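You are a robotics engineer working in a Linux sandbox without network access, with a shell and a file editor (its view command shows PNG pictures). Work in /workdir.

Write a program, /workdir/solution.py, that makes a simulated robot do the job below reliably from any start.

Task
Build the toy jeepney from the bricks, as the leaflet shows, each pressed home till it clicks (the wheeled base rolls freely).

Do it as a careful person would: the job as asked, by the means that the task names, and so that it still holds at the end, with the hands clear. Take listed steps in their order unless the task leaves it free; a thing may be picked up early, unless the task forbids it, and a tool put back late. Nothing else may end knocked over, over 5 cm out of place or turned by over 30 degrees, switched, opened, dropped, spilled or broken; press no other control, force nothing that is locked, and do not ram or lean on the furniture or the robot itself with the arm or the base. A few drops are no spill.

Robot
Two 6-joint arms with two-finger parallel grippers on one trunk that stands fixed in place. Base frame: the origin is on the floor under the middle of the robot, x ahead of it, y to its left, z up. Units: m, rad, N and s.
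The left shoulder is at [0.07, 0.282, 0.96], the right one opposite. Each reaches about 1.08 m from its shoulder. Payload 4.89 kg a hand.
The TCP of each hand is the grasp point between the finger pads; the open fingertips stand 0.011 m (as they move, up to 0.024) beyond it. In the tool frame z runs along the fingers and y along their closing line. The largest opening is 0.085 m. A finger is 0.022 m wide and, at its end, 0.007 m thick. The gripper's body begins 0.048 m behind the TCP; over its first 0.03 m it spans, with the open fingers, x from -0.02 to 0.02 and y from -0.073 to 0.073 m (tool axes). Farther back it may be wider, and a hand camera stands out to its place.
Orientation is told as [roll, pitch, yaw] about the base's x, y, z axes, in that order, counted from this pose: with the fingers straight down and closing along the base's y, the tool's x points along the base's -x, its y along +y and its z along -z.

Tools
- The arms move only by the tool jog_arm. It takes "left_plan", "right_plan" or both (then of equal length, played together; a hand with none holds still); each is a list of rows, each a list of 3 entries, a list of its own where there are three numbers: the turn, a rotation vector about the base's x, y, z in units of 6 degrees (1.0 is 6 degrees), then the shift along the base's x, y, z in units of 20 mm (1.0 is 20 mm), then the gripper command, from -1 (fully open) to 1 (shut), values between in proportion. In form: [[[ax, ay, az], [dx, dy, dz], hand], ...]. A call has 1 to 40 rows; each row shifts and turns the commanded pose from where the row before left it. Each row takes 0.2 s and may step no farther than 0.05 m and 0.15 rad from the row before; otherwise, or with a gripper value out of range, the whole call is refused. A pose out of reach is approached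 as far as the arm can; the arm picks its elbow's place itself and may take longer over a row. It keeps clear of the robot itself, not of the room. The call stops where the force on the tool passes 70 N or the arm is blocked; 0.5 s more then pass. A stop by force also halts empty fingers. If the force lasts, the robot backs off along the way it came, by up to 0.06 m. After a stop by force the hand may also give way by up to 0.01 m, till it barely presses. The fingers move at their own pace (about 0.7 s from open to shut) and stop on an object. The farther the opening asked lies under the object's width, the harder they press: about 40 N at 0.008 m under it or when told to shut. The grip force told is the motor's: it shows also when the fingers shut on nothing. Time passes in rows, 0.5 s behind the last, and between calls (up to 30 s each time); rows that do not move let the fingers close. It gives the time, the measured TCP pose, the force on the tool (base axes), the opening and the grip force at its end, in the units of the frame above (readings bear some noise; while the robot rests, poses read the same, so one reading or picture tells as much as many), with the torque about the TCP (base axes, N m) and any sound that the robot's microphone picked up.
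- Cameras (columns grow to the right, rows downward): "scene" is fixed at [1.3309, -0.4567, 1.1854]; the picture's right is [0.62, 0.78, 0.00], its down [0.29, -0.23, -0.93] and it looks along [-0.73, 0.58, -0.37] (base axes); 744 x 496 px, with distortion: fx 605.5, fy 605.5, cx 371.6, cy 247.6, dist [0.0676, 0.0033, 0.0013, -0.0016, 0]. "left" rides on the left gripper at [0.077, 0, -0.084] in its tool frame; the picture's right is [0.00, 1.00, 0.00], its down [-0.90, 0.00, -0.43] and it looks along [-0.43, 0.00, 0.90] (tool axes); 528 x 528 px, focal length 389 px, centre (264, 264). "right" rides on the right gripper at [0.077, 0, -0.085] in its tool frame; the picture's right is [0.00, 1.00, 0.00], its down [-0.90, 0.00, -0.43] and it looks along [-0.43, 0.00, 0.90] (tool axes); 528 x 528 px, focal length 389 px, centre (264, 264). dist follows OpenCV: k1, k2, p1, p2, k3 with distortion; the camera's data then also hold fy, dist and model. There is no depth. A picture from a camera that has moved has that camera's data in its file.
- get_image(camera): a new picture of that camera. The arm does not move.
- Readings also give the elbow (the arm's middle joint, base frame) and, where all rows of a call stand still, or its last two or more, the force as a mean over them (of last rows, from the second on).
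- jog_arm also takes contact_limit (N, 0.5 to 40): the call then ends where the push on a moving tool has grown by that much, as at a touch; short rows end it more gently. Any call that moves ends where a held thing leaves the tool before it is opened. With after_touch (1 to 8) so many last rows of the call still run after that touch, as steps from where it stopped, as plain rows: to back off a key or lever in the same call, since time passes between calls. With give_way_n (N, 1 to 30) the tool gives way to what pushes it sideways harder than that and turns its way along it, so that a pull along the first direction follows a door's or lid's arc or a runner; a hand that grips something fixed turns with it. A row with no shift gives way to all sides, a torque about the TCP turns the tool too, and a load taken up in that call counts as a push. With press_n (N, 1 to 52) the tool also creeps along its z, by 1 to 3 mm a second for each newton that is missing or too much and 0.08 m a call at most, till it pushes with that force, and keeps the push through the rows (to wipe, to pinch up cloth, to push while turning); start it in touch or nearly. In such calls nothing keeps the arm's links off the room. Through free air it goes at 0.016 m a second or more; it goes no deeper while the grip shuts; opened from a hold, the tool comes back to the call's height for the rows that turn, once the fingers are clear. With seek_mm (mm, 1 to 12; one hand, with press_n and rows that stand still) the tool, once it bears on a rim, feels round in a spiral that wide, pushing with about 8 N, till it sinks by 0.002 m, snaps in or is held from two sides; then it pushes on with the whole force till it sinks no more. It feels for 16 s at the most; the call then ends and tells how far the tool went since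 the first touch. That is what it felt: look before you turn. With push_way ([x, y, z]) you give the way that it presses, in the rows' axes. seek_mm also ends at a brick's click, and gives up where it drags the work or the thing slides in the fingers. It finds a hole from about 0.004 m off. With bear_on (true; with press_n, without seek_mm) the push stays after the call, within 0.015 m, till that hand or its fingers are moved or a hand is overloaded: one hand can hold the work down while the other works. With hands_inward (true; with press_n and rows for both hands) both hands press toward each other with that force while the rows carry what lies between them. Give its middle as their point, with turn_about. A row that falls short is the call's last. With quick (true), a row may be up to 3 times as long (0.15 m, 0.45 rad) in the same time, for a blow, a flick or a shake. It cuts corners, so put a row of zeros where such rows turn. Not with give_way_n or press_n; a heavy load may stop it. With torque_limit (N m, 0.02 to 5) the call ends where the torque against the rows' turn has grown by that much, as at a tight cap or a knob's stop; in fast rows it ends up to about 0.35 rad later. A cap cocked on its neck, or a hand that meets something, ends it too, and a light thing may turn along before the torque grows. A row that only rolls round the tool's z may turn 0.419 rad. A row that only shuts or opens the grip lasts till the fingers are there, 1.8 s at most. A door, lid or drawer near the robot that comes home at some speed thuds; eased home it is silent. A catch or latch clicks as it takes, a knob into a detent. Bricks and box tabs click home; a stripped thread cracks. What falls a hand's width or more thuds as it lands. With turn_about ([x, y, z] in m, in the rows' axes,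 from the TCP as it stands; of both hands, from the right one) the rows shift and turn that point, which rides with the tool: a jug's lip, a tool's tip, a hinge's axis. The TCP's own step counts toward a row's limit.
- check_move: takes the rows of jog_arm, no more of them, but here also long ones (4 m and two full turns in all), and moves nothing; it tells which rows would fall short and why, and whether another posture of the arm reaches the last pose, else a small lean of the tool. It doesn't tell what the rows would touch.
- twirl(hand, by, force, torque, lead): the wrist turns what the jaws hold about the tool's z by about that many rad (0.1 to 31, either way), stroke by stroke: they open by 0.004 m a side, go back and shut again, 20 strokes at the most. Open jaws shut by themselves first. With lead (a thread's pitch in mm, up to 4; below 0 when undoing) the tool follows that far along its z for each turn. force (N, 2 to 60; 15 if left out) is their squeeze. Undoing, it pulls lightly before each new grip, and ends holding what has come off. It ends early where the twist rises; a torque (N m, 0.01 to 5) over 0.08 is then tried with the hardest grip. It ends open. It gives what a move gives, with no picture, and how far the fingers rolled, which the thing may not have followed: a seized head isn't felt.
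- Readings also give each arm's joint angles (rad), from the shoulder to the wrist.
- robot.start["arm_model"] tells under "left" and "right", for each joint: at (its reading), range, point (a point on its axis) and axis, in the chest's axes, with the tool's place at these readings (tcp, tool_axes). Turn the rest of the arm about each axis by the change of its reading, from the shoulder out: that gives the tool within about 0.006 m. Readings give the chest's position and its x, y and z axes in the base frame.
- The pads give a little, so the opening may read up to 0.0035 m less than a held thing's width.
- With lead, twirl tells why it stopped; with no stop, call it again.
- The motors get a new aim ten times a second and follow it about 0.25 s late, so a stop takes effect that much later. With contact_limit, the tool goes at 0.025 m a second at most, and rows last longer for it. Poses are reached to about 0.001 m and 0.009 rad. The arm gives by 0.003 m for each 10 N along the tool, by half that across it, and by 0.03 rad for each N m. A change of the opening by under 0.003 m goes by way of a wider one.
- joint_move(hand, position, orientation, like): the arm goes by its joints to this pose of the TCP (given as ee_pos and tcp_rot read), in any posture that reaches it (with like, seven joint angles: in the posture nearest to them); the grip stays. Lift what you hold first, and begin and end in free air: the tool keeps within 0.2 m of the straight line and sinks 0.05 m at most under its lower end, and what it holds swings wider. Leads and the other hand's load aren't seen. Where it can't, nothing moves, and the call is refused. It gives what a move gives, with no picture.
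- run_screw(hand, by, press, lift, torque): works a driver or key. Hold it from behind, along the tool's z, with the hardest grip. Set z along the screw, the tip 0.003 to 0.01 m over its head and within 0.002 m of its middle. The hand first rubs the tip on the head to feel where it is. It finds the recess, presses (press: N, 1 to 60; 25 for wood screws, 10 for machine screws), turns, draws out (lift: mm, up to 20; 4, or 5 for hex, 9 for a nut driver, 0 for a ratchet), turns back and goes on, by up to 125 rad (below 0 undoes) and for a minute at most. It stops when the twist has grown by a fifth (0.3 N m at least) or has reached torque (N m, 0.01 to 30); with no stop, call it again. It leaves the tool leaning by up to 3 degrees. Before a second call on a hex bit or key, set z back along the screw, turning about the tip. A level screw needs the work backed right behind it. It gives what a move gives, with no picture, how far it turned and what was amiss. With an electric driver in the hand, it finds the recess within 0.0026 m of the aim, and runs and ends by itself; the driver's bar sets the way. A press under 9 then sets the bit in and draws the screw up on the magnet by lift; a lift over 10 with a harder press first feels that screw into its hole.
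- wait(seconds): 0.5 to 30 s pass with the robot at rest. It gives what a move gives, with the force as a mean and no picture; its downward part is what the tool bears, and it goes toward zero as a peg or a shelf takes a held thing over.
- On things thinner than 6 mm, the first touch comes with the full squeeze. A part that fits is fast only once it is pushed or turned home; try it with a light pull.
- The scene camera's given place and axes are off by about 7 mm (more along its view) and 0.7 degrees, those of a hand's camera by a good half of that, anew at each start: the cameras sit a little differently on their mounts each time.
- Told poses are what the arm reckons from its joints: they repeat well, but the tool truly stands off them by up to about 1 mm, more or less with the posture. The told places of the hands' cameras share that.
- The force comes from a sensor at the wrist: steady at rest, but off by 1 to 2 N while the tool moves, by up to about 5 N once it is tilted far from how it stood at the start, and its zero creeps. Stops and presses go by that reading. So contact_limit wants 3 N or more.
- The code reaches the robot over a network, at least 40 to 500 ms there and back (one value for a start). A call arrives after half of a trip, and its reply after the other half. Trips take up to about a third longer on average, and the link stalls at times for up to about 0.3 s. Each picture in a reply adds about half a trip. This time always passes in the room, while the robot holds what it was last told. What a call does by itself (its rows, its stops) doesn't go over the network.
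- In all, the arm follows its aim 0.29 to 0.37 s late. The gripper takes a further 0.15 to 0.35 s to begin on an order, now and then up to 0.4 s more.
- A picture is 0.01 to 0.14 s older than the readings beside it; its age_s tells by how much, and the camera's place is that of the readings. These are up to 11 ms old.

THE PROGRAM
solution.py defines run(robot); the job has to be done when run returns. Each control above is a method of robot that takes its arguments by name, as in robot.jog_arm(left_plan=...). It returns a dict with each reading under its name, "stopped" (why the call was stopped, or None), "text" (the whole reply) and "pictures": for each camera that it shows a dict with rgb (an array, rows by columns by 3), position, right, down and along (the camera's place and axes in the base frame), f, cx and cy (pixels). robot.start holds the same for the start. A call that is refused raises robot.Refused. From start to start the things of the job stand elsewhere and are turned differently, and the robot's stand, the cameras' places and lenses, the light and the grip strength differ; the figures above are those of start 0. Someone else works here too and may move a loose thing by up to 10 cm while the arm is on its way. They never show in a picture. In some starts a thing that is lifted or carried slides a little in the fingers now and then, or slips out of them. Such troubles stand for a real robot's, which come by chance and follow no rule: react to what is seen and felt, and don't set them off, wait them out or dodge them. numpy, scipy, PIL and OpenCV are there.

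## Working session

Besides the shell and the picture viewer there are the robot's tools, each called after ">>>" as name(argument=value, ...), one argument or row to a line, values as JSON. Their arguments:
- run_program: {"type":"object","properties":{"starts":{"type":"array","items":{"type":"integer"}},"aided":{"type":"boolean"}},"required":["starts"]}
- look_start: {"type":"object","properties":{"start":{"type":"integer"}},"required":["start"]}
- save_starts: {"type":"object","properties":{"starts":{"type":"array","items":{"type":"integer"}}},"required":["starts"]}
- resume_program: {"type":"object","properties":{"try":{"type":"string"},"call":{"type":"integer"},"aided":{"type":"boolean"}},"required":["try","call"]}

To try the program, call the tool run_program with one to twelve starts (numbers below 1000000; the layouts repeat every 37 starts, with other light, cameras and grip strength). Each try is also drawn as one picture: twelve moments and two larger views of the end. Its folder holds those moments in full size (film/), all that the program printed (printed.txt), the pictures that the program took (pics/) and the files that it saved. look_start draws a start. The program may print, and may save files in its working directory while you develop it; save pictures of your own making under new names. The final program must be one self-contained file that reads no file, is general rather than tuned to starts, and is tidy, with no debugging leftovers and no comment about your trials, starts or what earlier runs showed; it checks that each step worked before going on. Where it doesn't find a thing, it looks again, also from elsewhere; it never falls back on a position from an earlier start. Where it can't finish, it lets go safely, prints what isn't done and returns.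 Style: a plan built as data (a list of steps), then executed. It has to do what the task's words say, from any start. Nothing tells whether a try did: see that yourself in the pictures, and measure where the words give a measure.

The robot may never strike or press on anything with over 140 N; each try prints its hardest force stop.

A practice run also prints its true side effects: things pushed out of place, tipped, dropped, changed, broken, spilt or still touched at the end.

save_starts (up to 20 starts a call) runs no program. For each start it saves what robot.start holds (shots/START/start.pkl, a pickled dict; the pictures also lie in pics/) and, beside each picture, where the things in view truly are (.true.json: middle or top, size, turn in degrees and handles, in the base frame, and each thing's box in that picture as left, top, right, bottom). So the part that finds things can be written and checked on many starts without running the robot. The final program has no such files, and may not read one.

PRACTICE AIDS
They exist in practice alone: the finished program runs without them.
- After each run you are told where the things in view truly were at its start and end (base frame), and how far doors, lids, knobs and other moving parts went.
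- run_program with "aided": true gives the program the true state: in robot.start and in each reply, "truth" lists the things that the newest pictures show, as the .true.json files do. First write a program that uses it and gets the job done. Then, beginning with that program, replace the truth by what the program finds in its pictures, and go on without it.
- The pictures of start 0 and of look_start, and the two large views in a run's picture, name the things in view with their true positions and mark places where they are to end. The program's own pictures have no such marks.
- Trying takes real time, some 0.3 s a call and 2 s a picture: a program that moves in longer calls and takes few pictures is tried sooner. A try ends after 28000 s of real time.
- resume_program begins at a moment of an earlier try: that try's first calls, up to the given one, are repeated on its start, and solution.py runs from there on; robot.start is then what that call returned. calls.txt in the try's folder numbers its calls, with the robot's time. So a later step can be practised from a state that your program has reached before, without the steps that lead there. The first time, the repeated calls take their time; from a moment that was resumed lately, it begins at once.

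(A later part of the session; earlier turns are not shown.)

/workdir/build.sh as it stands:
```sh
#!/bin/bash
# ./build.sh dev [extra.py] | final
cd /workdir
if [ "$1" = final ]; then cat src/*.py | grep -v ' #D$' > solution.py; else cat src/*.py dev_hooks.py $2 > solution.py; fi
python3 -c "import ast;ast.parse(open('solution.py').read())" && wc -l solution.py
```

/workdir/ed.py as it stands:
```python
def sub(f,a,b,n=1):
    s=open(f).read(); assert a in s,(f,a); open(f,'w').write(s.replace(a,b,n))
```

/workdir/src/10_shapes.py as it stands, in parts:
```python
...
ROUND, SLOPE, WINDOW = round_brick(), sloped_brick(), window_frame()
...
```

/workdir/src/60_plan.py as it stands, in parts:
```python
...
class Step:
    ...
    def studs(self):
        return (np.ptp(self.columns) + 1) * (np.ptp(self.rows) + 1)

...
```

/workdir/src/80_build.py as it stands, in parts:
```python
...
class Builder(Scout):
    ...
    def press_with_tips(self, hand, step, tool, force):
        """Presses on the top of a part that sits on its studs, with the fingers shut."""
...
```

```bash
cd /workdir && cat src/80_build.py src/90_run.py
```

```text
# ---------------------------------------------------------------- building

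# How far a body may be off what is believed of it, and the shifts and turns at which it is looked for again.
RESTING = (0.002, 0.002, 0.0003, 0.003, 0.003, 0.03), [(0.003, 0, 0, 0, 0, 0), (0, 0.003, 0, 0, 0, 0)]
ROLLING = (0.004, 0.004, 0.0005, 0.005, 0.005, 0.05), [(0.004, 0, 0, 0, 0, 0), (0, 0.003, 0, 0, 0, 0)]
PERCHED = (0.002, 0.002, 0.002, 0.05, 0.05, 0.05), [(0, 0, 0.003, 0, 0, 0), (0.003, 0, 0, 0, 0, 0)]
HELD = (0.0007, 0.0007, 0.0007, 0.012, 0.03, 0.012), [(0, 0, 0.004, 0, 0, 0)]
SLID = ((0.0006, 0.0007, 0.004, 0.012, 0.05, 0.012),
        [(0.004, 0, 0, 0, 0, 0), (0, 0, 0.004, 0, 0, 0), (0, 0, 0, 0, 0.2, 0), (0, 0, 0, 0, 0.45, 0)])
# Where a part is tried, one after the other, if it comes down on top of the studs and not round them.
FEELING_ROUND = 0.0005 * np.array([(0, 0), (0, 0), (0, 0), (1, 0), (-1, 0), (0, 1), (0, -1)])
HOVER = 0.0062
TOUCH_N = 4
MOVES_PER_PART = 16


class Builder(Scout):
    """Carries out the moves, and checks each of them."""

    def __init__(self, robot):
        super().__init__(robot)
        self.done = []
        self.move = None

    @property
    def clicked(self):
        """Whether the part of the present step has clicked home."""
        return self.ears.count > len(self.done)

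    def follow_up(self, body, view, doubt, frame):
        """Renews the body's pose from the view; returns whether the view shows it there."""
        hiders = self.room.bodies + [hand.held for hand in self.hands if hand.held]
        before = body.pose
        support = track(body, view, Belief(before, doubt[0], frame), hiders, doubt[1])
        log("   track", view.number, body.shape.name.split()[-1], "%.2f" % support, mm(inverse(before) @ body.pose), against_truth(body, view) if support < GOOD_SUPPORT else "") #D
        seen = support > (CAR_SUPPORT if body is self.car and body in self.room.bodies else FAIR_SUPPORT)
        if not seen:
            body.pose = before
        return seen

    def gauge(self, hand):
        """Measures how the held part sits in the fingers; returns the view."""
        body, view = hand.held, hand.picture()
        for doubt in (HELD, SLID):
            body.pose = before = view.tool @ hand.hold
            seen = self.follow_up(body, view, doubt, view.tool)
            if seen and separation(body.pose, before)[0] < 0.0012:
                break
        if not seen:
            raise Trouble(f"the {body.shape.name} is not seen in the fingers")
        hand.hold = inverse(view.tool) @ body.pose
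        return view

    def pick(self, move):
        """Grips the move's body and lifts it."""
        hand, body = move.hand, move.body
        body.pose = move.start
        up = way_up(body.pose @ move.tool)
        self.travel(hand, shifted(body.pose @ move.tool, 0.045 * up), move.opening)
        if not self.follow_up(body, hand.picture(), RESTING, body.pose if tumble_rank(body.pose) == 0 else np.eye(4)):
            raise Trouble(f"the {body.shape.name} is no longer where it was")
        move.start, T = body.pose, body.pose @ move.tool
        hand.line(shifted(T, 0.038 * up))
        if move.width == BY_STUDS.width:
            # The studs are so low that the fingertips have to rest on the plate.
            hand.line(shifted(T, 0.012 * up), 0.01, opening=move.width + 0.004)
            hand.line_up(shifted(T, 0.008 * up), np.zeros(3))
            hand.line(shifted(hand.aim, -0.013 * up), 0.001, contact_limit=TOUCH_N)
        else:
            hand.line(T, 0.005, contact_limit=TOUCH_N + 1)
        log("  down", mm(inverse(T) @ hand.pose)) #D
        if (hand.pose - T)[:3, 3] @ up > 0.002:
            raise Trouble("the fingers met something on the way down")
        # A full squeeze would lever the car's windows off their studs.
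        hand.rest(opening=move.width - 0.003 if body is self.car and self.done else 0)
        log("  width %.1f of %.1f" % (hand.width * 1000, move.width * 1000), hand.read("finger_force")) #D
        if not -0.004 < hand.width - move.width < 0.002:
            raise Trouble(f"the fingers did not close on the {body.shape.name}")
        self.room.bodies.remove(body)
        missed = (inverse(hand.pose) @ T)[:3, 3] * [1, 0, move.width != BY_STUDS.width]
        hand.held, hand.hold, hand.held_width = body, shifted(inverse(move.tool), missed), hand.width
        hand.rise(max(CARRY_Z - apply(body.pose, body.shape.corners)[:, 2].min(), 0.02))
        self.gauge(hand)

    def let_go(self, hand, spare):
        """Opens the fingers a little and draws them off the part, which is then a body of the room again."""
        body, hand.held = hand.held, None
        body.pose = hand.pose @ hand.hold
        self.room.bodies.append(body)
        hand.rest(opening=hand.held_width + spare)
        hand.line(shifted(hand.aim, 0.045 * way_up(hand.aim)), 0.015)

    def lower(self, hand, T):
        """Brings the held part down from above T till it touches, and lets go."""
        if not hand.line(shifted(T, -0.012 * Z_AXIS), 0.004, contact_limit=TOUCH_N):
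            hand.rise(-0.02, 0.004, contact_limit=TOUCH_N)
        log("  set down", mm(inverse(T) @ hand.pose)) #D
        self.let_go(hand, 0.008)

    def set_down(self, hand, goal):
        self.travel(hand, shifted(goal @ inverse(hand.hold), (CARRY_Z - MAT_Z) * Z_AXIS))
        with contextlib.suppress(Trouble):
            self.gauge(hand)
        hand.line(shifted(goal @ inverse(hand.hold), 0.04 * Z_AXIS))
        self.lower(hand, goal @ inverse(hand.hold))

    def offset(self, body, step):
        """How far the body is off its slot: sideways at most, and in height at its middle."""
        feet = corners_of((*-body.shape.size[:2] / 2, 0), (*body.shape.size[:2] / 2, 0)) * (body.shape is not ROUND)
        turns = [flat(0, 0, 0, 2 * np.pi * k / body.shape.turns) for k in range(body.shape.turns)]
        gaps = min((apply(inverse(self.car.pose @ step.slot) @ body.pose @ turn, feet) - feet for turn in turns),
                   key=np.linalg.norm)
        log("  offset", mm(inverse(self.car.pose @ step.slot) @ body.pose), "side %.1f high %.1f" % (1000 * np.abs(gaps[:, :2]).max(), 1000 * gaps[:, 2].mean())) #D
        return np.abs(gaps[:, :2]).max(), gaps[:, 2].mean()

    def sight(self, hand, step):
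        """Measures the held part and the car in one picture; returns how far the part is off its slot."""
        view = self.gauge(hand)
        if not self.follow_up(self.car, view, ROLLING, self.car.pose):
            raise Trouble("the car is no longer where it was")
        T = self.car.pose @ step.slot @ inverse(hand.hold)
        fingers = apply(T, finger_points(hand.width))
        if T[2, 2] > -0.93 or not self.room.arm_fits(hand, T) or self.room.body_gap(fingers) < -0.0025:
            raise Trouble(f"the {step.shape.name} sits badly in the fingers")
        return self.offset(hand.held, step)

    def set_on(self, hand, step):
        """Sets the held part on its studs, and presses it as hard as it can be without sliding in the fingers."""
        def over(height, aside):
            return self.car.pose @ flat(*aside, height) @ step.slot @ inverse(hand.hold)

        high, away = self.car.shape.size[2] + STUD_H + 0.016 - step.slot[2, 3], np.array(step.away)
        force = 9 if step.gentle else np.clip(0.7 * hand.read("finger_force"), 9, step.force + 4)
        self.travel(hand, over(high, 0.003 * away))
        self.sight(hand, step)
        hand.line(over(high - 0.006, 0.003 * away))
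        hand.line(over(HOVER + 0.001, 0.002 * away), 0.005, contact_limit=TOUCH_N)
        for aside in FEELING_ROUND:
            if self.sight(hand, step)[1] < 0.0012 or self.clicked:
                return
            hand.line_up(over(HOVER, aside + 0.0001 * away), hand.hold[:3, 3])
            hand.rise(-HOVER - 0.001, 0.001, contact_limit=TOUCH_N)
            if self.clicked:
                return
            sideways, height = self.sight(hand, step)
            if sideways < 0.001 and height < (0.0034 if step.shape is ROUND else 0.0046):
                self.press(hand, force)
                if self.clicked:
                    return
                # A part that needs more force than that only has to have slipped over the tops of its studs.
                sideways, height = self.sight(hand, step)
                if self.clicked or sideways < 0.001 and height < (0.0036 if force < 4 * step.studs - 3 else 0.0015):
                    return
            # The part stands on top of the studs, and that tells its distance from the camera better than a picture.
            ray = CAMERA_ON_TOOL[:3, 3] - apply(hand.hold, step.shape.middle)
            if abs(height - STUD_H) < 0.0025:
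                hand.hold = shifted(hand.hold, ray / ray[2] * (height - STUD_H))
            hand.rise(0.004)
        raise Trouble(f"the {step.shape.name} does not go onto its studs")

    def press(self, hand, force):
        """Presses straight down, harder and harder, till a click, up to this force, or till something gives way."""
        height, count = hand.pose[2, 3], self.ears.count
        for level in [*np.arange(14, force - 3, 10), force]:
            hand.rest(5, press_n=float(level), push_way=[0, 0, -1], bear_on=True)
            log("  press %.0f" % level, hand.force, self.ears.count, "sunk %.1f" % (1000 * (height - hand.pose[2, 3]))) #D
            if height - hand.pose[2, 3] > 0.007:
                return
            if self.ears.count > count:
                break
        hand.rest(2, press_n=float(level), push_way=[0, 0, -1])
        log("  eased", hand.read("ft_force"), self.ears.count) #D

    def press_with_tips(self, hand, step, tool, force):
        """Presses on the top of a part that sits on its studs, with the fingers shut."""
        T, count = self.car.pose @ step.tips_on_top(tool), self.ears.count
        self.travel(hand, shifted(T, 0.02 * Z_AXIS))
        hand.rest(opening=0)
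        hand.line(shifted(T, -0.002 * Z_AXIS), 0.003, contact_limit=TOUCH_N)
        if self.ears.count <= count:
            self.press(hand, force)
        hand.rise(0.03)
        hand.rest(opening=0.06)

    def press_home(self, hand, body, step, tool):
        """Looks at a part that stands on its studs, and presses till it has clicked and is flush."""
        for presses in range(4):
            view, before = hand.picture(), self.car.pose
            if not self.follow_up(self.car, view, ROLLING, before):
                break
            body.pose = self.car.pose @ (step.slot if self.clicked or presses else inverse(before) @ body.pose)
            if not self.follow_up(body, view, PERCHED, body.pose):
                break
            sideways, height = self.offset(body, step)
            if sideways < 0.002 and (self.clicked and height < 0.0025 or presses == 3 and height < 0.001):
                self.room.bodies.remove(body)
                self.done.append(step)
                self.car.shape = car_shape(len(self.done))
                return
            if sideways > 0.0015 or height > 0.0039 or presses == 3 or self.clicked:
                break
            self.press_with_tips(hand, step, tool, step.force * (1 + 0.07 * presses))
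        raise Trouble(f"the {step.shape.name} did not go home")

    def hover_over(self, step):
        """Takes a hand to over the step's place, ready to look and press; returns the hand and its tool pose."""
        mounts = Planner(self.room, self.hands, self.car).mounts(step, self.car.pose)
        if not mounts:
            raise Trouble(f"no hand reaches the place of the {step.shape.name}")
        hand, tool, _, _ = min(mounts, key=lambda mount: mount[3])
        self.travel(hand, shifted(self.car.pose @ step.slot @ tool, 0.045 * Z_AXIS), 0.06)
        return hand, tool

    def mend(self):
        """Where a click is lacking, as after a pop, presses on the uppermost parts till it has come."""
        for step in reversed(self.done):
            tips = apply(self.car.pose @ step.tips_on_top(step.grips[0].tools()[0]), finger_points(0))
            if (self.ears.count < len(self.done) and step.shape is not ROUND
                    and self.room.body_gap(tips + 0.003 * Z_AXIS) > 0):
                hand, tool = self.hover_over(step)
                if not self.follow_up(self.car, hand.picture(), ROLLING, self.car.pose):
                    raise Trouble("the car is no longer where it was")
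                log("mend", step.shape.name, self.ears.count) #D
                self.press_with_tips(hand, step, tool, step.force)
        self.ears.count = max(self.ears.count, len(self.done))

    def missing(self):
        """The shapes that are still needed and not known to lie anywhere."""
        needed = collections.Counter(step.shape for step in PLAN[len(self.done):])
        return list((needed - collections.Counter(body.shape for body in self.room.bodies)).elements())

    def obtain(self, step, shunned):
        """A loose part for the step that has just been seen from close by."""
        shape, seen = step.shape, []
        for _ in range(8):
            bodies = [body for body in self.room.bodies if body.shape.colour == shape.colour and body not in seen
                      and (body.shape is shape or body.score < SURE_SCORE + 0.1 or shape.colour == "green")]
            guess = min(bodies, default=None, key=lambda body: (
                body.shape is not shape, any(np.linalg.norm(body.middle - point) < 0.01 for point in shunned),
                np.linalg.norm(body.middle - apply(self.car.pose, step.slot[:3, 3]))))
            body = guess and self.inspect(guess)
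            if body and body.shape is shape:
                return body
            seen.append(body)
            if not guess or (not body and shape in self.missing()):
                return self.seek(shape, guess and guess.middle, self.missing())
        raise Trouble(f"no {shape.name} can be made out")

    def choose(self, body):
        """The next move toward having the body on the car, after a fresh look at whatever else it moves; or None."""
        for fresh in (False, True):
            planner, steps = Planner(self.room, self.hands, self.car), PLAN[len(self.done):]
            move = (not planner.site_suits(self.car.pose, steps) and planner.for_car(steps)
                    or planner.for_later(body) or planner.for_part(body, steps))
            if fresh or not move or move.body is body:
                return move
            if move.body is self.car:
                self.find_car()
            else:
                self.inspect(move.body)

    def advance(self, step, shunned):
        """Makes one move toward having the step done."""
        body = self.obtain(step, shunned)
        sideways, height = self.offset(body, step)
        if sideways < 0.0015 and height < 0.003:
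            hand, tool = self.hover_over(step)
            return self.press_home(hand, body, step, tool)
        move = self.choose(body)
        if not move:
            shunned.append(body.middle)
            raise Trouble(f"no hand can take the {step.shape.name} to its place")
        log("move", move.body.shape.name, move.hand.side, "direct" if move.goal is None else mm(move.goal), "tool tilt %.0f" % np.degrees(np.pi - tilt_of(move.start @ move.tool))) #D
        self.move, hand = move, move.hand
        self.ears.count = len(self.done)
        self.pick(move)
        if move.goal is None:
            self.set_on(hand, step)
            self.let_go(hand, 0.005)
            self.press_home(hand, move.body, step, move.tool)
        else:
            self.set_down(hand, move.goal)
            if move.body is self.car:
                self.find_car()

    def free_hand(self):
        """After trouble in a move: puts back what the hand still holds, and lifts the hand clear."""
        hand = self.move.hand
        if hand.held and self.clicked:
            self.let_go(hand, 0.005)
        if hand.held and hand.width > hand.held_width - 0.004:
            with contextlib.suppress(Trouble):
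                hand.rise(0.02)
                self.set_down(hand, self.move.start)
        if hand.held and hand.width > hand.held_width - 0.004:
            with contextlib.suppress(Trouble):
                self.lower(hand, shifted(hand.aim, (MAT_Z - (hand.aim @ hand.hold)[2, 3]) * Z_AXIS))
        hand.held, where = None, hand.pose[:3, 3]
        hand.rest(opening=max(hand.opening, hand.width + 0.005))
        hand.line(shifted(hand.aim, max(CARRY_Z + 0.03 - where[2], 0.03) * way_up(hand.aim)), 0.015)
        return where

    def recover(self):
        """Frees the hand, and looks for the car and for a part that was lost."""
        body, where = (self.move.body, self.free_hand()) if self.move else (self.car, None)
        self.move = None
        self.find_car()
        if body not in self.room.bodies and body.shape is not self.car.shape:
            self.seek(body.shape, where, self.missing())

    def add(self, step):
        """Brings the step's part onto the car, by way of the mat where one grip won't do."""
        shunned, trouble = [], None
        for _ in range(MOVES_PER_PART):
            try:
                if trouble:
                    self.recover()
                self.mend()
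                if step in self.done:
                    return
                self.advance(step, shunned)
                self.move = trouble = None
            except Trouble as error:
                trouble = error
                log("TROUBLE", error) #D
            if len(shunned) > 3:
                break
        raise trouble or Trouble(f"the {step.shape.name} does not get to its place")

    def doubtful_steps(self):
        """Looks the finished car over from all round; returns the steps whose parts are not seen in place."""
        views = self.views_of(self.car.middle, 0.2, 4)
        fit({self.car: Belief(self.car.pose, ROLLING[0], self.car.pose)}, views, FINE[1:], self.room.bodies)
        members = self.car.members
        log("final", [round(float(edge_support(m, views, members).mean()), 2) for m in members]) #D
        return [step for step, member in zip(self.done, members[1:])
                if edge_support(member, views, members).mean() < POOR_SUPPORT]

    def retire(self):
        """Leaves both hands empty and clear of the work."""
        if self.move:
            self.free_hand()
        for hand in self.hands if self.room else ():
            try:
                self.park(hand)
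            except Trouble:
                hand.rise(0.1, contact_limit=TOUCH_N)


def run(robot):
    builder = Builder(robot)
    try:
        builder.survey()
        save_room(builder) #D
        for step in PLAN:
            log("STEP", PLAN.index(step), step.shape.name) #D
            builder.add(step)
        doubtful = builder.doubtful_steps()
        print("Not seen in place: " + ", ".join(step.shape.name for step in doubtful) if doubtful
              else "The jeepney is built.")
    except Trouble as trouble:
        left = PLAN[len(builder.done):]
        print(f"Stopped: {trouble}. Not done: " + (", ".join(step.shape.name for step in left) or "the last look"))
    finally:
        builder.retire()
```

```bash
cd /workdir && cat src/00_head.py src/60_plan.py src/45_hand.py; grep -n "mend\|pop\|heard" runs/024_start0/log.txt | head -40
```

```text
"""Builds the toy jeepney from the loose bricks, in the order of the leaflet.

The hand cameras find every part by fitting a model of its edges to the
pictures.  Each part is gripped, measured again in the hand, set on its studs
and pressed until it clicks.  All lengths are in metres, all poses are 4x4
matrices in the robot's base frame.
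"""
import collections
import contextlib
import functools
import itertools
from dataclasses import dataclass, field

import cv2
import numpy as np
from scipy import ndimage
from scipy.spatial import ConvexHull
from scipy.spatial.transform import Rotation

TABLE_Z = 0.720
MAT_SIZE = np.array([0.62, 0.32, 0.009])
MAT_Z = TABLE_Z + MAT_SIZE[2]
PITCH = 0.016
BRICK_H = 0.0192
PLATE_H = 0.0064
STUD_H = 0.004
DECK_H = 0.032
X_AXIS, Y_AXIS, Z_AXIS = np.eye(3)


class Trouble(Exception):
    """A step did not work out as it was planned."""


# ---------------------------------------------------------------- geometry

def unit(v):
    return v / np.maximum(np.linalg.norm(v, axis=-1, keepdims=True), 1e-12)


def pose(position=(0, 0, 0), rotvec=(0, 0, 0)):
    T = np.eye(4)
    T[:3, :3] = Rotation.from_rotvec(rotvec).as_matrix()
    T[:3, 3] = position
    return T


def flat(x, y, z=0.0, yaw=0.0):
    return pose((x, y, z), (0, 0, yaw))


def inverse(T):
    out = np.eye(4)
    out[:3, :3] = T[:3, :3].T
    out[:3, 3] = -T[:3, :3].T @ T[:3, 3]
    return out


def apply(T, points):
    return np.asarray(points) @ T[:3, :3].T + T[:3, 3]


def shifted(T, shift):
    out = T.copy()
    out[:3, 3] += shift
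    return out


def turned(T, rotvec):
    """T turned about its own origin, by a rotation given in the outer frame."""
    out = T.copy()
    out[:3, :3] = Rotation.from_rotvec(rotvec).as_matrix() @ T[:3, :3]
    return out


def rotvec_of(R):
    return Rotation.from_matrix(R[:3, :3]).as_rotvec()


def turn_between(a, b):
    """The shortest rotation vector that takes direction a to direction b."""
    axis = np.cross(a, b)
    return unit(axis) * np.arctan2(np.linalg.norm(axis), np.dot(a, b))


def separation(a, b):
    """The distance and the angle between two poses."""
    return np.linalg.norm(a[:3, 3] - b[:3, 3]), np.linalg.norm(rotvec_of(a @ inverse(b)))


def wrap(angle):
    return (angle + np.pi) % (2 * np.pi) - np.pi


def yaw_of(T):
    return np.arctan2(T[1, 0], T[0, 0])


def tilt_of(T):
    return np.arccos(np.clip(T[2, 2], -1, 1))


def lean_of(T):
    """The rotation vector that makes the steepest of T's axes upright."""
    up = T[:3, np.abs(T[2, :3]).argmax()]
    return turn_between(up * np.sign(up[2]), Z_AXIS)


def levelled(T):
    return turned(T, lean_of(T))


def box_distance(points, T, half):
    """Signed distance of points from the box with middle T and these half sizes."""
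    q = np.abs((points - T[:3, 3]) @ T[:3, :3]) - half
    return np.linalg.norm(np.maximum(q, 0), axis=-1) + np.minimum(q.max(axis=-1), 0)


# ---------------------------------------------------------------- the leaflet's plan

@dataclass(frozen=True)
class Grip:
    """How a part is held while it is pressed on, in the part's own axes."""
    heading: float
    width: float
    tip_height: float
    aside: float = 0.0

    def tools(self):
        """The tool's pose on the part, with the camera on the one side and on the other."""
        position = (0, self.aside, self.tip_height + tip_length(self.width))
        return [hand_down(position, self.heading + flip) for flip in (0, np.pi)]


def by_ends(shape, tip_height=0.007, aside=0.0):
    return Grip(np.pi / 2, shape.size[0], tip_height, aside)


def by_sides(shape, tip_height=0.007):
    return Grip(0.0, shape.size[1], tip_height)


BY_STUDS = Grip(0.0, PITCH + 2 * STUD_R, PLATE_H - 0.0004)


@dataclass(frozen=True)
class Step:
    """One part: the studs it covers, its height over the deck and its grips.

    away points from its neighbour, and bearing from its middle to the studs that carry it.  gentle is for
    a grip in which a finger would wedge between the neighbour's studs if the part were pressed home in it.
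    """
    shape: Shape
    columns: tuple
    rows: tuple
    level: float
    grips: tuple
    away: tuple = (0, 0)
    bearing: tuple = (0, 0)
    gentle: bool = False

    @property
    def slot(self):
        crosswise = np.ptp(self.rows) > np.ptp(self.columns)
        return flat((np.mean(self.columns) - 3.5) * PITCH, (np.mean(self.rows) - 1.5) * PITCH,
                    DECK_H + self.level, crosswise * np.pi / 2)

    def tips_on_top(self, tool):
        """The tool's pose on the car with its shut fingers on the studs of this part."""
        T = flat(*self.bearing) @ self.slot @ tool
        return shifted(T, (self.shape.size[2] + STUD_H + tip_length(0) - tool[2, 3]) * Z_AXIS)

    @property
    def studs(self):
        return (np.ptp(self.columns) + 1) * (np.ptp(self.rows) + 1)

    @property
    def force(self):
        """The hardest press that the part's studs can need; more could tip the car and shoot it away."""
        return 8 if self.studs == 1 else 26 if self.studs <= 4 else 45


# Columns run from the rear (0) to the front (7), rows from the right (0) to the left (3).
ROOF = 3 * BRICK_H + PLATE_H
PLAN = [
    Step(RED_LONG, (0, 3), (0, 1), 0, (by_ends(RED_LONG), by_sides(RED_LONG))),
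    Step(RED_LONG, (0, 3), (2, 3), 0, (by_ends(RED_LONG),), away=(0, 1)),
    Step(BLUE_LONG, (4, 5), (0, 3), 0, (by_ends(BLUE_LONG),), away=(1, 0)),
    Step(GREEN_SQUARE, (6, 7), (1, 2), 0, (by_sides(GREEN_SQUARE),), away=(1, 0)),
    Step(ROUND, (7, 7), (0, 0), 0, (by_ends(ROUND, aside=-0.005),), away=(0, -1)),
    Step(ROUND, (7, 7), (3, 3), 0, (by_ends(ROUND, aside=0.005),), away=(0, 1)),
    Step(SLOPE, (6, 7), (1, 2), BRICK_H, (by_sides(SLOPE),), bearing=(-0.006, 0)),
    Step(WINDOW, (0, 3), (0, 0), BRICK_H, (by_ends(WINDOW, 0.014),)),
    Step(WINDOW, (0, 3), (3, 3), BRICK_H, (by_ends(WINDOW, 0.014),)),
    Step(WINDOW, (5, 5), (0, 3), BRICK_H, (by_ends(WINDOW, 0.014),), away=(-1, 0)),
    Step(PLATE, (0, 5), (0, 1), 3 * BRICK_H, (BY_STUDS,), bearing=(0.002, -0.002)),
    Step(PLATE, (0, 5), (2, 3), 3 * BRICK_H, (BY_STUDS,), away=(0, 1), bearing=(0.002, 0.002), gentle=True),
    Step(ORANGE_SQUARE, (1, 2), (1, 2), ROOF, (by_sides(ORANGE_SQUARE), by_ends(ORANGE_SQUARE))),
    Step(RED_SHORT, (5, 5), (1, 2), ROOF, (by_ends(RED_SHORT),)),
]


@functools.cache
def car_shape(count):
    """The base with the parts of the first so many steps on it."""
    members = [(BASE, np.eye(4))] + [(step.shape, step.slot) for step in PLAN[:count]]
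    height = max(T[2, 3] + shape.size[2] for shape, T in members)
    car = Shape("jeepney", " ".join(dict.fromkeys(shape.colour for shape, _ in members)), (*BASE.size[:2], height), 1)
    for shape, T in members:
        car.add_shape(shape, T)
    car.members = members
    return car


class Ears:
    """Counts the parts that sit fast: each clicks as it goes home, and pops if it comes loose again."""

    def __init__(self):
        self.count = 0

    def listen(self, reply):
        for line in reply.get("text", "").splitlines():
            if line.startswith("heard"):
                self.count += line.count("click") - line.count("pop")
        return reply


class Hand:
    """One arm with its gripper and camera; keeps track of the pose it was last told."""

    def __init__(self, robot, side, ears):
        self.robot, self.side, self.ears = robot, side, ears
        self.arm = Kinematics(robot.start, side)
        self.reading = robot.start
        self.aim = self.pose
        self.opening = MAX_OPENING
        self.told_mount = inverse(self.pose) @ camera_pose(robot.start["pictures"][side])
        self.mount = np.eye(4)
        self.doubt = 0.005
        self.mat_colour = None
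        self.held = self.hold = self.held_width = None

    def read(self, name):
        return np.array(self.reading[f"{self.side}_{name}"], float)

    @property
    def pose(self):
        T = pose(self.read("ee_pos"))
        T[:3, :3] = Rotation.from_euler("xyz", self.read("tcp_rot")).as_matrix()
        return T @ DOWN

    @property
    def width(self):
        return float(self.read("gripper_width"))

    @property
    def force(self):
        has_mean = f"{self.side}_mean force" in self.reading
        return self.read("mean force" if has_mean else "ft_force")

    @property
    def load(self):
        """Points on the held body, in the tool frame."""
        return apply(self.hold, self.held.shape.points[::3]) if self.held else np.zeros((0, 3))

    def follow(self, poses, opening=None, **options):
        """Takes the tool through the poses, one a row; returns why it stopped short, or None."""
        if opening is not None:
            self.opening = float(np.clip(opening, 0, MAX_OPENING))
        grip = 1 - 2 * self.opening / MAX_OPENING
        for first in range(0, len(poses), 40):
            chain = [self.aim] + list(poses[first:first + 40])
            rows = [[(rotvec_of(b @ inverse(a)) / np.radians(6)).tolist(),
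                     ((b[:3, 3] - a[:3, 3]) / 0.02).tolist(), grip] for a, b in itertools.pairwise(chain)]
            try:
                self.reading = self.ears.listen(self.robot.jog_arm(**{f"{self.side}_plan": rows}, **options))
            except self.robot.Refused as refusal:
                raise Trouble(f"a move was refused ({refusal})") from refusal
            stopped = self.reading["stopped"]
            self.aim = self.pose if stopped else chain[-1]
            heard(self, options) #D
            if self.held and (self.width < self.held_width - 0.004 or "left the tool" in (stopped or "")):
                raise Trouble(f"the {self.held.shape.name} slipped")
            if stopped:
                return stopped
        shift, turn = separation(self.aim, self.pose)
        if shift > 0.002 or turn > 0.015 or "press_n" in options:
            self.aim = self.pose
        else:
            self.aim = shifted(self.aim, 0.4 * (self.pose - self.aim)[:3, 3])
        return None

    def line(self, T, step=0.04, **options):
        return self.follow(self.arm.path(self.aim, T, step) + [T], **options)

    def line_up(self, T, point):
        """Brings this point of the tool over where it is at T; the joints stick, so that may take some nudges."""
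        self.line(T)
        for tolerance in np.linspace(0.00028, 0.0005, 7):
            gap = (apply(T, point) - apply(self.pose, point)) * [1, 1, 0]
            if np.linalg.norm(gap) < tolerance:
                break
            self.follow([shifted(self.aim, 0.7 * gap)])
        log("  lined up", (1000 * gap).round(2).tolist(), "tol %.2f" % (1000 * tolerance)) #D

    def rise(self, height, step=0.02, **options):
        return self.line(shifted(self.aim, height * Z_AXIS), step, **options)

    def rest(self, rows=1, **options):
        return self.follow([self.aim] * rows, **options)

    def picture(self):
        return View(self, self.ears.listen(self.robot.get_image(camera=self.side))["pictures"][self.side])


13:  895 mend white window frame 9
19:  918 mend white window frame 9
22:  931     > heard: pop w 0.0
26:  937 mend white window frame 8
28:  952     > heard: click w 0.0
72: 1094     > heard: click w 25.2
```

```bash
cd /workdir && cat src/10_shapes.py; cat brief.sh; cat dev_hooks.py
```

```text
# ---------------------------------------------------------------- shapes of the parts

STUD_R, STUD_HOLE_R = 0.0046, 0.00285
PLAY, BEVEL = 0.0005, 0.0001


def corners_of(low, high):
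    return np.array(list(itertools.product(*zip(low, high))), float)


def hull_of(points):
    return points[ConvexHull(points).vertices]


def circle(centre, axis, radius, count):
    """Points on a circle and the directions in which it runs there."""
    u = unit(np.cross(axis, X_AXIS if abs(axis[0]) < 0.9 else Y_AXIS))
    v = np.cross(axis, u)
    angle = (np.arange(count)[:, None] + 0.5) * 2 * np.pi / count
    return centre + radius * (np.cos(angle) * u + np.sin(angle) * v), np.cos(angle) * v - np.sin(angle) * u


class Shape:
    """A rigid thing as convex solids and points on its edges; the origin is under its middle."""

    def __init__(self, name="", colour="", size=(0, 0, 0), turns=2):
        self.name, self.colour, self.size, self.turns = name, colour, np.array(size, float), turns
        self.hulls, self.cylinders, self.boxes = [], [], []
        self.members = [(self, np.eye(4))]
        self.planes = np.zeros((0, 10, 4))
        self.points, self.tangents, self.fine = np.zeros((0, 3)), np.zeros((0, 3)), np.zeros(0, bool)

    def add_edge(self, points, tangents, fine=False):
        self.points = np.vstack([self.points, points])
        self.tangents = np.vstack([self.tangents, np.broadcast_to(tangents, points.shape)])
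        self.fine = np.append(self.fine, np.broadcast_to(fine, len(points)))

    def add_line(self, a, b, fine=False):
        a, b = np.array(a), np.array(b)
        count = max(2, int(np.linalg.norm(b - a) / 0.002))
        self.add_edge(a + (np.arange(count)[:, None] + 0.5) / count * (b - a), unit(b - a), fine)

    def add_loop(self, corners, fine=False):
        for a, b in zip(corners, np.roll(corners, -1, axis=0)):
            self.add_line(a, b, fine)

    def add_solid(self, corners, hiding_corners=None):
        faces = np.unique(ConvexHull(corners if hiding_corners is None else hiding_corners).equations.round(7), axis=0)
        self.planes = np.vstack([self.planes, faces[np.arange(10) % len(faces)][None]])
        self.hulls.append(corners)

    def add_prism(self, profile, half_width):
        """A convex outline of (x, z) corners, drawn out along y."""
        corners = np.array([(x, y, z) for y in (-half_width, half_width) for x, z in profile])
        ends = np.split(corners - BEVEL * np.sign(corners - corners.mean(axis=0)), 2)
        for end in ends:
            self.add_loop(end)
        for a, b in zip(*ends):
            self.add_line(a, b)
        self.add_solid(corners)

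    def add_box(self, half_x, half_y, bottom, top):
        self.add_prism([(-half_x, bottom), (half_x, bottom), (half_x, top), (-half_x, top)], half_y)

    def add_cylinder(self, a, b, radius, fine=False):
        a, b = np.array(a), np.array(b)
        axis = unit(b - a)
        for end in (a, b):
            self.add_edge(*circle(end, axis, radius, max(12, int(radius / 0.0003))), fine)
        self.add_solid(*(np.vstack([circle(end, axis, radius, n)[0] for end in (a, b)]) for n in (20, 8)))
        if not fine:
            self.cylinders.append((a, b, radius))

    def add_studs(self, columns, rows, z, shift=0.0):
        for i, j in itertools.product(range(columns), range(rows)):
            foot = np.array([(i - (columns - 1) / 2) * PITCH + shift, (j - (rows - 1) / 2) * PITCH, z])
            self.add_cylinder(foot, foot + STUD_H * Z_AXIS, STUD_R, fine=True)
            self.add_edge(*circle(foot + STUD_H * Z_AXIS, Z_AXIS, STUD_HOLE_R, 10), fine=True)
        if columns * rows > 4:
            self.hulls[-columns * rows:] = [hull_of(np.vstack(self.hulls[-columns * rows:]))]
        half = np.array([columns - 1, rows - 1]) * PITCH / 2 + STUD_R
        self.add_bulk((shift - half[0], -half[1], z), (shift + half[0], half[1], z + STUD_H))

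    def add_bulk(self, low, high):
        """A box that the hands have to keep clear of."""
        self.boxes.append((pose(np.add(low, high) / 2), np.subtract(high, low) / 2))

    def add_shape(self, other, T):
        self.add_edge(apply(T, other.points), other.tangents @ T[:3, :3].T, other.fine)
        self.hulls += [apply(T, corners) for corners in other.hulls]
        self.planes = np.vstack([self.planes, other.planes @ inverse(T)])
        self.cylinders += [(apply(T, a), apply(T, b), radius) for a, b, radius in other.cylinders]
        self.boxes += [(T @ middle, half) for middle, half in other.boxes]

    def edges_from(self, eye):
        """All edge points, with the sides of the cylinders as they are seen from eye."""
        points, tangents, fine = [self.points], [self.tangents], [self.fine]
        for a, b, radius in self.cylinders:
            axis = unit(b - a)
            toward = eye - a - axis * ((eye - a) @ axis)
            lean = min(radius / max(np.linalg.norm(toward), 1e-6), 1)
            for side in (1, -1):
                out = lean * unit(toward) + side * np.sqrt(1 - lean ** 2) * np.cross(axis, unit(toward))
                points.append(a + radius * out + np.linspace(0.1, 0.9, 9)[:, None] * (b - a))
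                tangents.append(np.tile(axis, (9, 1)))
                fine.append(np.zeros(9, bool))
        return np.vstack(points), np.vstack(tangents), np.concatenate(fine)

    @property
    def middle(self):
        return np.array([0, 0, self.size[2] / 2])

    def corners(self):
        return hull_of(np.vstack(self.hulls))


def blank(name, colour, columns, rows, height, turns):
    shape = Shape(name, colour, (columns * PITCH - PLAY, rows * PITCH - PLAY, height), turns)
    shape.add_bulk((*-shape.size[:2] / 2, 0), (*shape.size[:2] / 2, height))
    return shape


def brick(name, colour, columns, rows, height=BRICK_H):
    shape = blank(name, colour, columns, rows, height, 4 if columns == rows else 2)
    shape.add_box(*shape.size[:2] / 2, 0, height)
    shape.add_studs(columns, rows, height)
    return shape


def round_brick():
    shape = blank("yellow round brick", "yellow", 1, 1, BRICK_H, 12)
    shape.add_cylinder((0, 0, 0), (0, 0, BRICK_H), 0.0076)
    shape.add_studs(1, 1, BRICK_H)
    return shape


def sloped_brick():
    shape = blank("green sloped brick", "green", 2, 2, BRICK_H, 1)
    half = shape.size[0] / 2
    shape.add_prism([(-half, 0), (half, 0), (half, 0.0066), (0, BRICK_H), (-half, BRICK_H)], half)
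    shape.add_studs(1, 2, BRICK_H, shift=-PITCH / 2)
    return shape


def window_frame():
    shape = brick("white window frame", "white", 4, 1, 2 * BRICK_H)
    x, low, high = 0.027, 0.006, 0.032
    for y in (-shape.size[1] / 2, shape.size[1] / 2):
        shape.add_loop([(-x, y, low), (x, y, low), (x, y, high), (-x, y, high)], fine=True)
    return shape


def wheeled_base():
    shape = Shape("wheeled base", "dark", (8 * PITCH - PLAY, 4 * PITCH - PLAY, DECK_H))
    shape.add_box(*shape.size[:2] / 2, 0.0224, DECK_H)
    shape.add_bulk((-0.064, -0.032, 0.006), (0.064, 0.032, DECK_H))
    shape.add_studs(8, 4, DECK_H)
    for x, side in itertools.product((-0.049, 0.049), (-1, 1)):
        shape.add_cylinder((x, side * 0.034, 0.014), (x, side * 0.046, 0.014), 0.014)
        shape.add_bulk((x - 0.014, side * 0.04 - 0.006, 0), (x + 0.014, side * 0.04 + 0.006, 0.028))
    return shape


BASE = wheeled_base()
WHEELS = corners_of((-0.049, -0.046, 0), (0.049, 0.046, 0))
RED_LONG = brick("red two-by-four brick", "red", 4, 2)
BLUE_LONG = brick("blue two-by-four brick", "blue", 4, 2)
GREEN_SQUARE = brick("green two-by-two brick", "green", 2, 2)
ORANGE_SQUARE = brick("orange two-by-two brick", "orange", 2, 2)
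RED_SHORT = brick("red one-by-two brick", "red", 2, 1)
PLATE = brick("yellow two-by-six plate", "yellow", 6, 2, PLATE_H)
ROUND, SLOPE, WINDOW = round_brick(), sloped_brick(), window_frame()
SHAPES = [RED_LONG, RED_SHORT, BLUE_LONG, GREEN_SQUARE, SLOPE, ORANGE_SQUARE, PLATE, ROUND, BASE, WINDOW]


@dataclass(eq=False)
class Body:
    """A shape at the place where it is believed to be."""
    shape: Shape
    pose: np.ndarray
    score: float = 0.0

    @property
    def middle(self):
        return apply(self.pose, self.shape.middle)

    @property
    def members(self):
        return [Body(shape, self.pose @ T) for shape, T in self.shape.members]

    @property
    def boxes(self):
        return [(self.pose @ middle, half) for middle, half in self.shape.boxes]


#!/bin/bash
# brief.sh run-dir : the notable lines of a log
grep -E "STEP|TROUBLE|seek|found|move |final|survey|calibr|thud|Traceback|pop|mend|leant|left the tool|stopped.*(force|block)" $1/log.txt | grep -v "touch" | sed -E 's/two-by-|one-by-//; s/ brick//; s/tool tilt/t/; s/ +/ /g' | cut -c1-${2:-150} | awk '/STEP/{printf "\n%s S%s:",$1,$3;next} /direct/{printf " [%s]",substr($(NF-3),1,1);next} {printf "\n    %s",$0}'; echo
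import pickle,time,traceback
np.set_printoptions(suppress=True,precision=1,linewidth=200)
SHOTS=[]; TAG=['']; LOG=open('log.txt','w'); NOW=[0]
def _picture(self):
    r=self.ears.listen(self.robot.get_image(camera=self.side)); p=dict(r['pictures'][self.side]); v=View(self,p)
    p['rgb']=cv2.imencode('.png',p['rgb'])[1]; v.number=len(SHOTS)
    SHOTS.append(dict(tag=TAG[0],side=self.side,pic=p,tool=self.pose,width=self.width,truth=r.get('truth'),mount=self.mount,mat_colour=self.mat_colour,told_mount=self.told_mount,
        held=self.held and self.held.shape.name,hold=self.hold,done=len(BUILDER[0].done),
        bodies=[(b.shape.name,b.pose) for b in BUILDER[0].room.bodies] if BUILDER[0].room else []))
    v.truth=r.get('truth')
    return v
Hand.picture=_picture
BUILDER=[None]; _init=Builder.__init__
def _binit(self,robot): BUILDER[0]=self; _init(self,robot)
Builder.__init__=_binit
def mm(T): return np.r_[T[:3,3]*1000,np.degrees(rotvec_of(T))].round(1)
def log(*a): print('%5.0f'%NOW[0],*a,file=LOG,flush=True)
def heard(h,options):
    NOW[0]=h.reading['t']
    L=[l[:150] for l in h.reading['text'].split('\n') if l and not l.startswith(('left_','right_','chest','t:','left joints','right joints'))]
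    L=[l.replace('the force on the tool changed by as much as was asked; the commanded pose now lies on the row\'s line, as far along as the tool got'[:60],'touch')[:60] if 'changed by as much' in l else l for l in L]
    L=[l[:l.index('touch')+5] if 'touch' in l and l.startswith('stopped in') else l for l in L]
    if L: log('    >',' | '.join(L)[:130],'w %.1f'%(h.width*1000))
def against_truth(b,view):
    T=[t for t in view.truth or [] if 'size' in t and t['name'].split()[0]==('dark' if b.shape.name in('jeepney','wheeled base') else b.shape.name.split()[0])]
    if not T: return ''
    mid=lambda t:apply(b.pose,[0,0,t['size'][2]/2])
    t=min(T,key=lambda t:np.linalg.norm(mid(t)-t['centre']))
    return 'err %s tilt %d'%(((mid(t)-t['centre'])*1000).round(1),t['tilt'])
def save_room(B):
    pickle.dump(dict(mat=B.room.mat,leaflet=B.room.leaflet,bodies=[(b.shape.name,b.pose,b.score) for b in B.room.bodies],start={k:v for k,v in B.hands[0].robot.start.items() if k!='pictures'}),open('room.pkl','wb'))
    log('survey',len(B.room.bodies),'bodies; min score %.2f'%min(b.score for b in B.room.bodies),[mm(h.mount) for h in B.hands])
_run=run
def run(robot):
    try: _run(robot)
    except Exception: log(traceback.format_exc()); print(traceback.format_exc()[-300:])
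    finally:
        pickle.dump(SHOTS,open('data.pkl','wb')); print('done',len(BUILDER[0].done),'cpu %.0f'%time.process_time())
```

```bash
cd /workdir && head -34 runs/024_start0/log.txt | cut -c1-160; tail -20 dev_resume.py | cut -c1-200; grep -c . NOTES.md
```

```text
    0 STEP 0 red two-by-four brick
    0 STEP 1 red two-by-four brick
    0 STEP 2 blue two-by-four brick
    0 STEP 3 green two-by-two brick
    0 STEP 4 yellow round brick
    0 STEP 5 yellow round brick
    0 STEP 6 green sloped brick
    0 STEP 7 white window frame
    0 STEP 8 white window frame
    0 STEP 9 white window frame
    0 STEP 10 yellow two-by-six plate
  895    track 0 jeepney 0.56 [ 0.6  0.1 -0.4  0.  -0.2  0.2] err [ 0.5 -0.5  0.2] tilt 0
  895 mend white window frame 9
  906     > stopped in row 9 (left hand): touch w 0.0
  908   press 14 [-3.2  0.3 11.7] 9 sunk 0.1
  910   press 26 [-5.6  1.6 24.1] 9 sunk 0.3
  911   eased [-5.9  2.  26.2] 9
  918    track 1 jeepney 0.59 [ 0.7  0.1 -0.3  0.  -0.  -0.2] err [-0.4  0.2 -0.1] tilt 0
  918 mend white window frame 9
  928     > stopped in row 9 (left hand): touch w 0.0
  929   press 14 [-2.6  0.9 12.2] 9 sunk 0.1
  931     > heard: pop w 0.0
  931   press 26 [-5.6  2.1 24.2] 8 sunk 0.4
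  932   eased [-3.2  1.9 23.8] 8
  937    track 2 jeepney 0.59 [ 0.2 -0.3  0.1  0.  -0.1  0.1] err [-0.   0.3  0. ] tilt 0
  937 mend white window frame 8
  950     > stopped in row 9 (left hand): touch w 0.0
  952     > heard: click w 0.0
  952   press 14 [-0.5  0.4 11.2] 9 sunk 0.2
  953   eased [-1.   0.6 14.7] 9
  962 inspect 4 yellow two-by-six plate [1.8, 1.8] err [-0.3 -0.2  0.2] tilt 180
  962   offset [-136.8    0.5  -78.6  179.7    5.4   -0.1] side 137.9 high -78.6
  962 move yellow two-by-six plate left [619.6  75.  776.7  48.4  80.3 -48.4] tool tilt 50
  970    track 5 plate 0.94 [ 0.  -0.3 -0.2 -0.   0.   0. ] 
_S=pickle.loads(base64.b64decode(b'gASV0B4AAAAAAAB9lCiMBXN0YXJ0lH2UKIwHc3RvcHBlZJROjAR0ZXh0lFi0AgAAdDogMC4wCmxlZnRfZWVfcG9zOiBbMC41OTQyLCAwLjMyNDQsIDEuMDAxOV0KbGVmdF90Y3Bfcm90OiBbMC4wLCAwLjAsIDAuMF0Kb
def _hinit(self,robot,side,clicks):
    self.robot,self.side,self.ears=robot,side,clicks; self.arm=Kinematics(_S['start'],side); self.reading=robot.wait(seconds=0.5); self.aim=self.pose
    self.opening=min(self.width,MAX_OPENING); self.__dict__.update(_S['hands'][side]); self.doubt=.002; self.held=self.hold=self.held_width=None
Hand.__init__=_hinit
def _survey(self):
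    self.room=Room(_S['mat'],_S['leaflet']); SN={s.name:s for s in SHAPES}; self.done=PLAN[:_S['done']]; self.ears.count=_S['done']
    self.room.bodies=[Body(SN.get(n) or car_shape(_S['done']),p,1.6) for n,p in _S['bodies']]
    self.car=[b for b in self.room.bodies if b.shape.name in('jeepney','wheeled base')][0]
    self.ears.count=9
Builder.survey=_survey
_add=Builder.add
Builder.add=lambda self,step: step in self.done or _add(self,step)
def save_room(B): pickle.dump(dict(mat=B.room.mat,leaflet=B.room.leaflet,start=_S['start']),open('room.pkl','wb'))

_add2=Builder.add
def _add3(self,step):
    if len(self.done)>10: raise KeyError('stop here')
    _add2(self,step)
Builder.add=_add3
18
```

```bash
cd /workdir && for d in runs/02[0-2]*; do echo $d; grep -h -E "STEP|press |heard" $d/log.txt | awk '/STEP/{printf "\n S%s:",$3;next} /heard/{printf " <%s>",$4; next} {printf " %s",$3}' | tr '\n' ' '; echo; done | cut -c1-420
```

```text
runs/020_start0

runs/021_start19
  S0:  S1:  S2:  S3:  S4:  S5:  S6:  S7:  S8:  S9:  S10:  S11:  S12: 14 <click> 24  S13: <click> 14
runs/022_start0
  S0: 14 <click> 24  S1: 14 <click> 24  S2: 14 <click> 24  S3: <click> 14  S4: <click> 12  S5: <click> 12  S6: <click> 14  S7: 14 <click> 24  S8: <click> 14  S9: <click> 14  S10: <pop> 14 <click> 24 14 <click> 24  S11: 9 9 14 <click> 24  S12: <click> 14  S13: <click> 14
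runs/022_start17
  S0: 14 24 <click>  S1: 14 <click> 24  S2: 14 <click> 24  S3: <click> 14  S4: <click> 12  S5: <click>  S6: <click> 14  S7: <click> 14  S8: <click> 14  S9: <click> 14  S10: 14 <click> 24  S11: 9 14 <click> 24  S12: <thud> <click> 14  S13: <click> 14
runs/022_start22
  S0: 16 14 <click> 24  S1: 16 14 <click> 24  S2: 16 14 24 <click> 34  S3: <click> 16  S4: <click> 12  S5: <click> 12  S6: <click> 16  S7: <click> 16  S8: <click> 16  S9: <click> 16  S10: 16 14 <click> 24  S11: 9 14 <click> 24  S12: <click> 16  S13: <click> 16
runs/022_start27
  S0: 14 24 <click> 27  S1: 14 <click> 24  S2: 14 24 <click> 28  S3: <click> 14  S4: <click> 12  S5: <click> 12  S6: <click> 14  S7: <click> 14  S8: <click> 14  S9: 14 24 28 <click>  S10: 14 <click> 27  S11: 9 14 <click> 24  S12: <click> 14  S13: <click> 14
runs/022_start28
  S0: 14 <click> 27  S1: 14 <click> 26  S2: 14 <click> 26  S3: <click> 14  S4: <click> 12  S5: <click> 12  S6: <click> 14  S7: <click> 14  S8: <click> 14  S9: <click> 14  S10: 14 <click> 26  S11: 9 14 <click> 24  S12: <click> 14  S13: <click> 14
runs/022_start34
  S0: 14 24 27 14 24 <click> 27  S1: 14 <click> 24  S2: 14 <click> 27  S3: <click> 14  S4: <click> 12  S5: <click> 12  S6: <click> 14  S7: <click> 14  S8: 14 <click> 24  S9: <click> 14  S10: 14 24 27 14 <click> 24  S11: 9 9 14 <click> 24  S12: <click> 14  S13: 14 18 <click> <pop>
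```

```bash
cd /workdir && python3 - <<'E'
from ed import sub
sub('src/80_build.py','''                self.press_with_tips(hand, step, tool, step.force)
        self.ears''','''                # A hard press could lever a window that stands free off its studs.
                self.press_with_tips(hand, step, tool, 14 if step.shape is WINDOW else step.force)
        self.ears''')
E
tail -c 200 src/25_fit.py | cat -A | tail -4; ./build.sh dev && python3 -c "import solution"
```

```text
            for body in beliefs:$
                nudge(body, step[slot[body]])$
            for hand in hands:$
                hand.mount = hand.mount @ pose(*step[slot[hand]].reshape(2, 3))$
2131 solution.py
```

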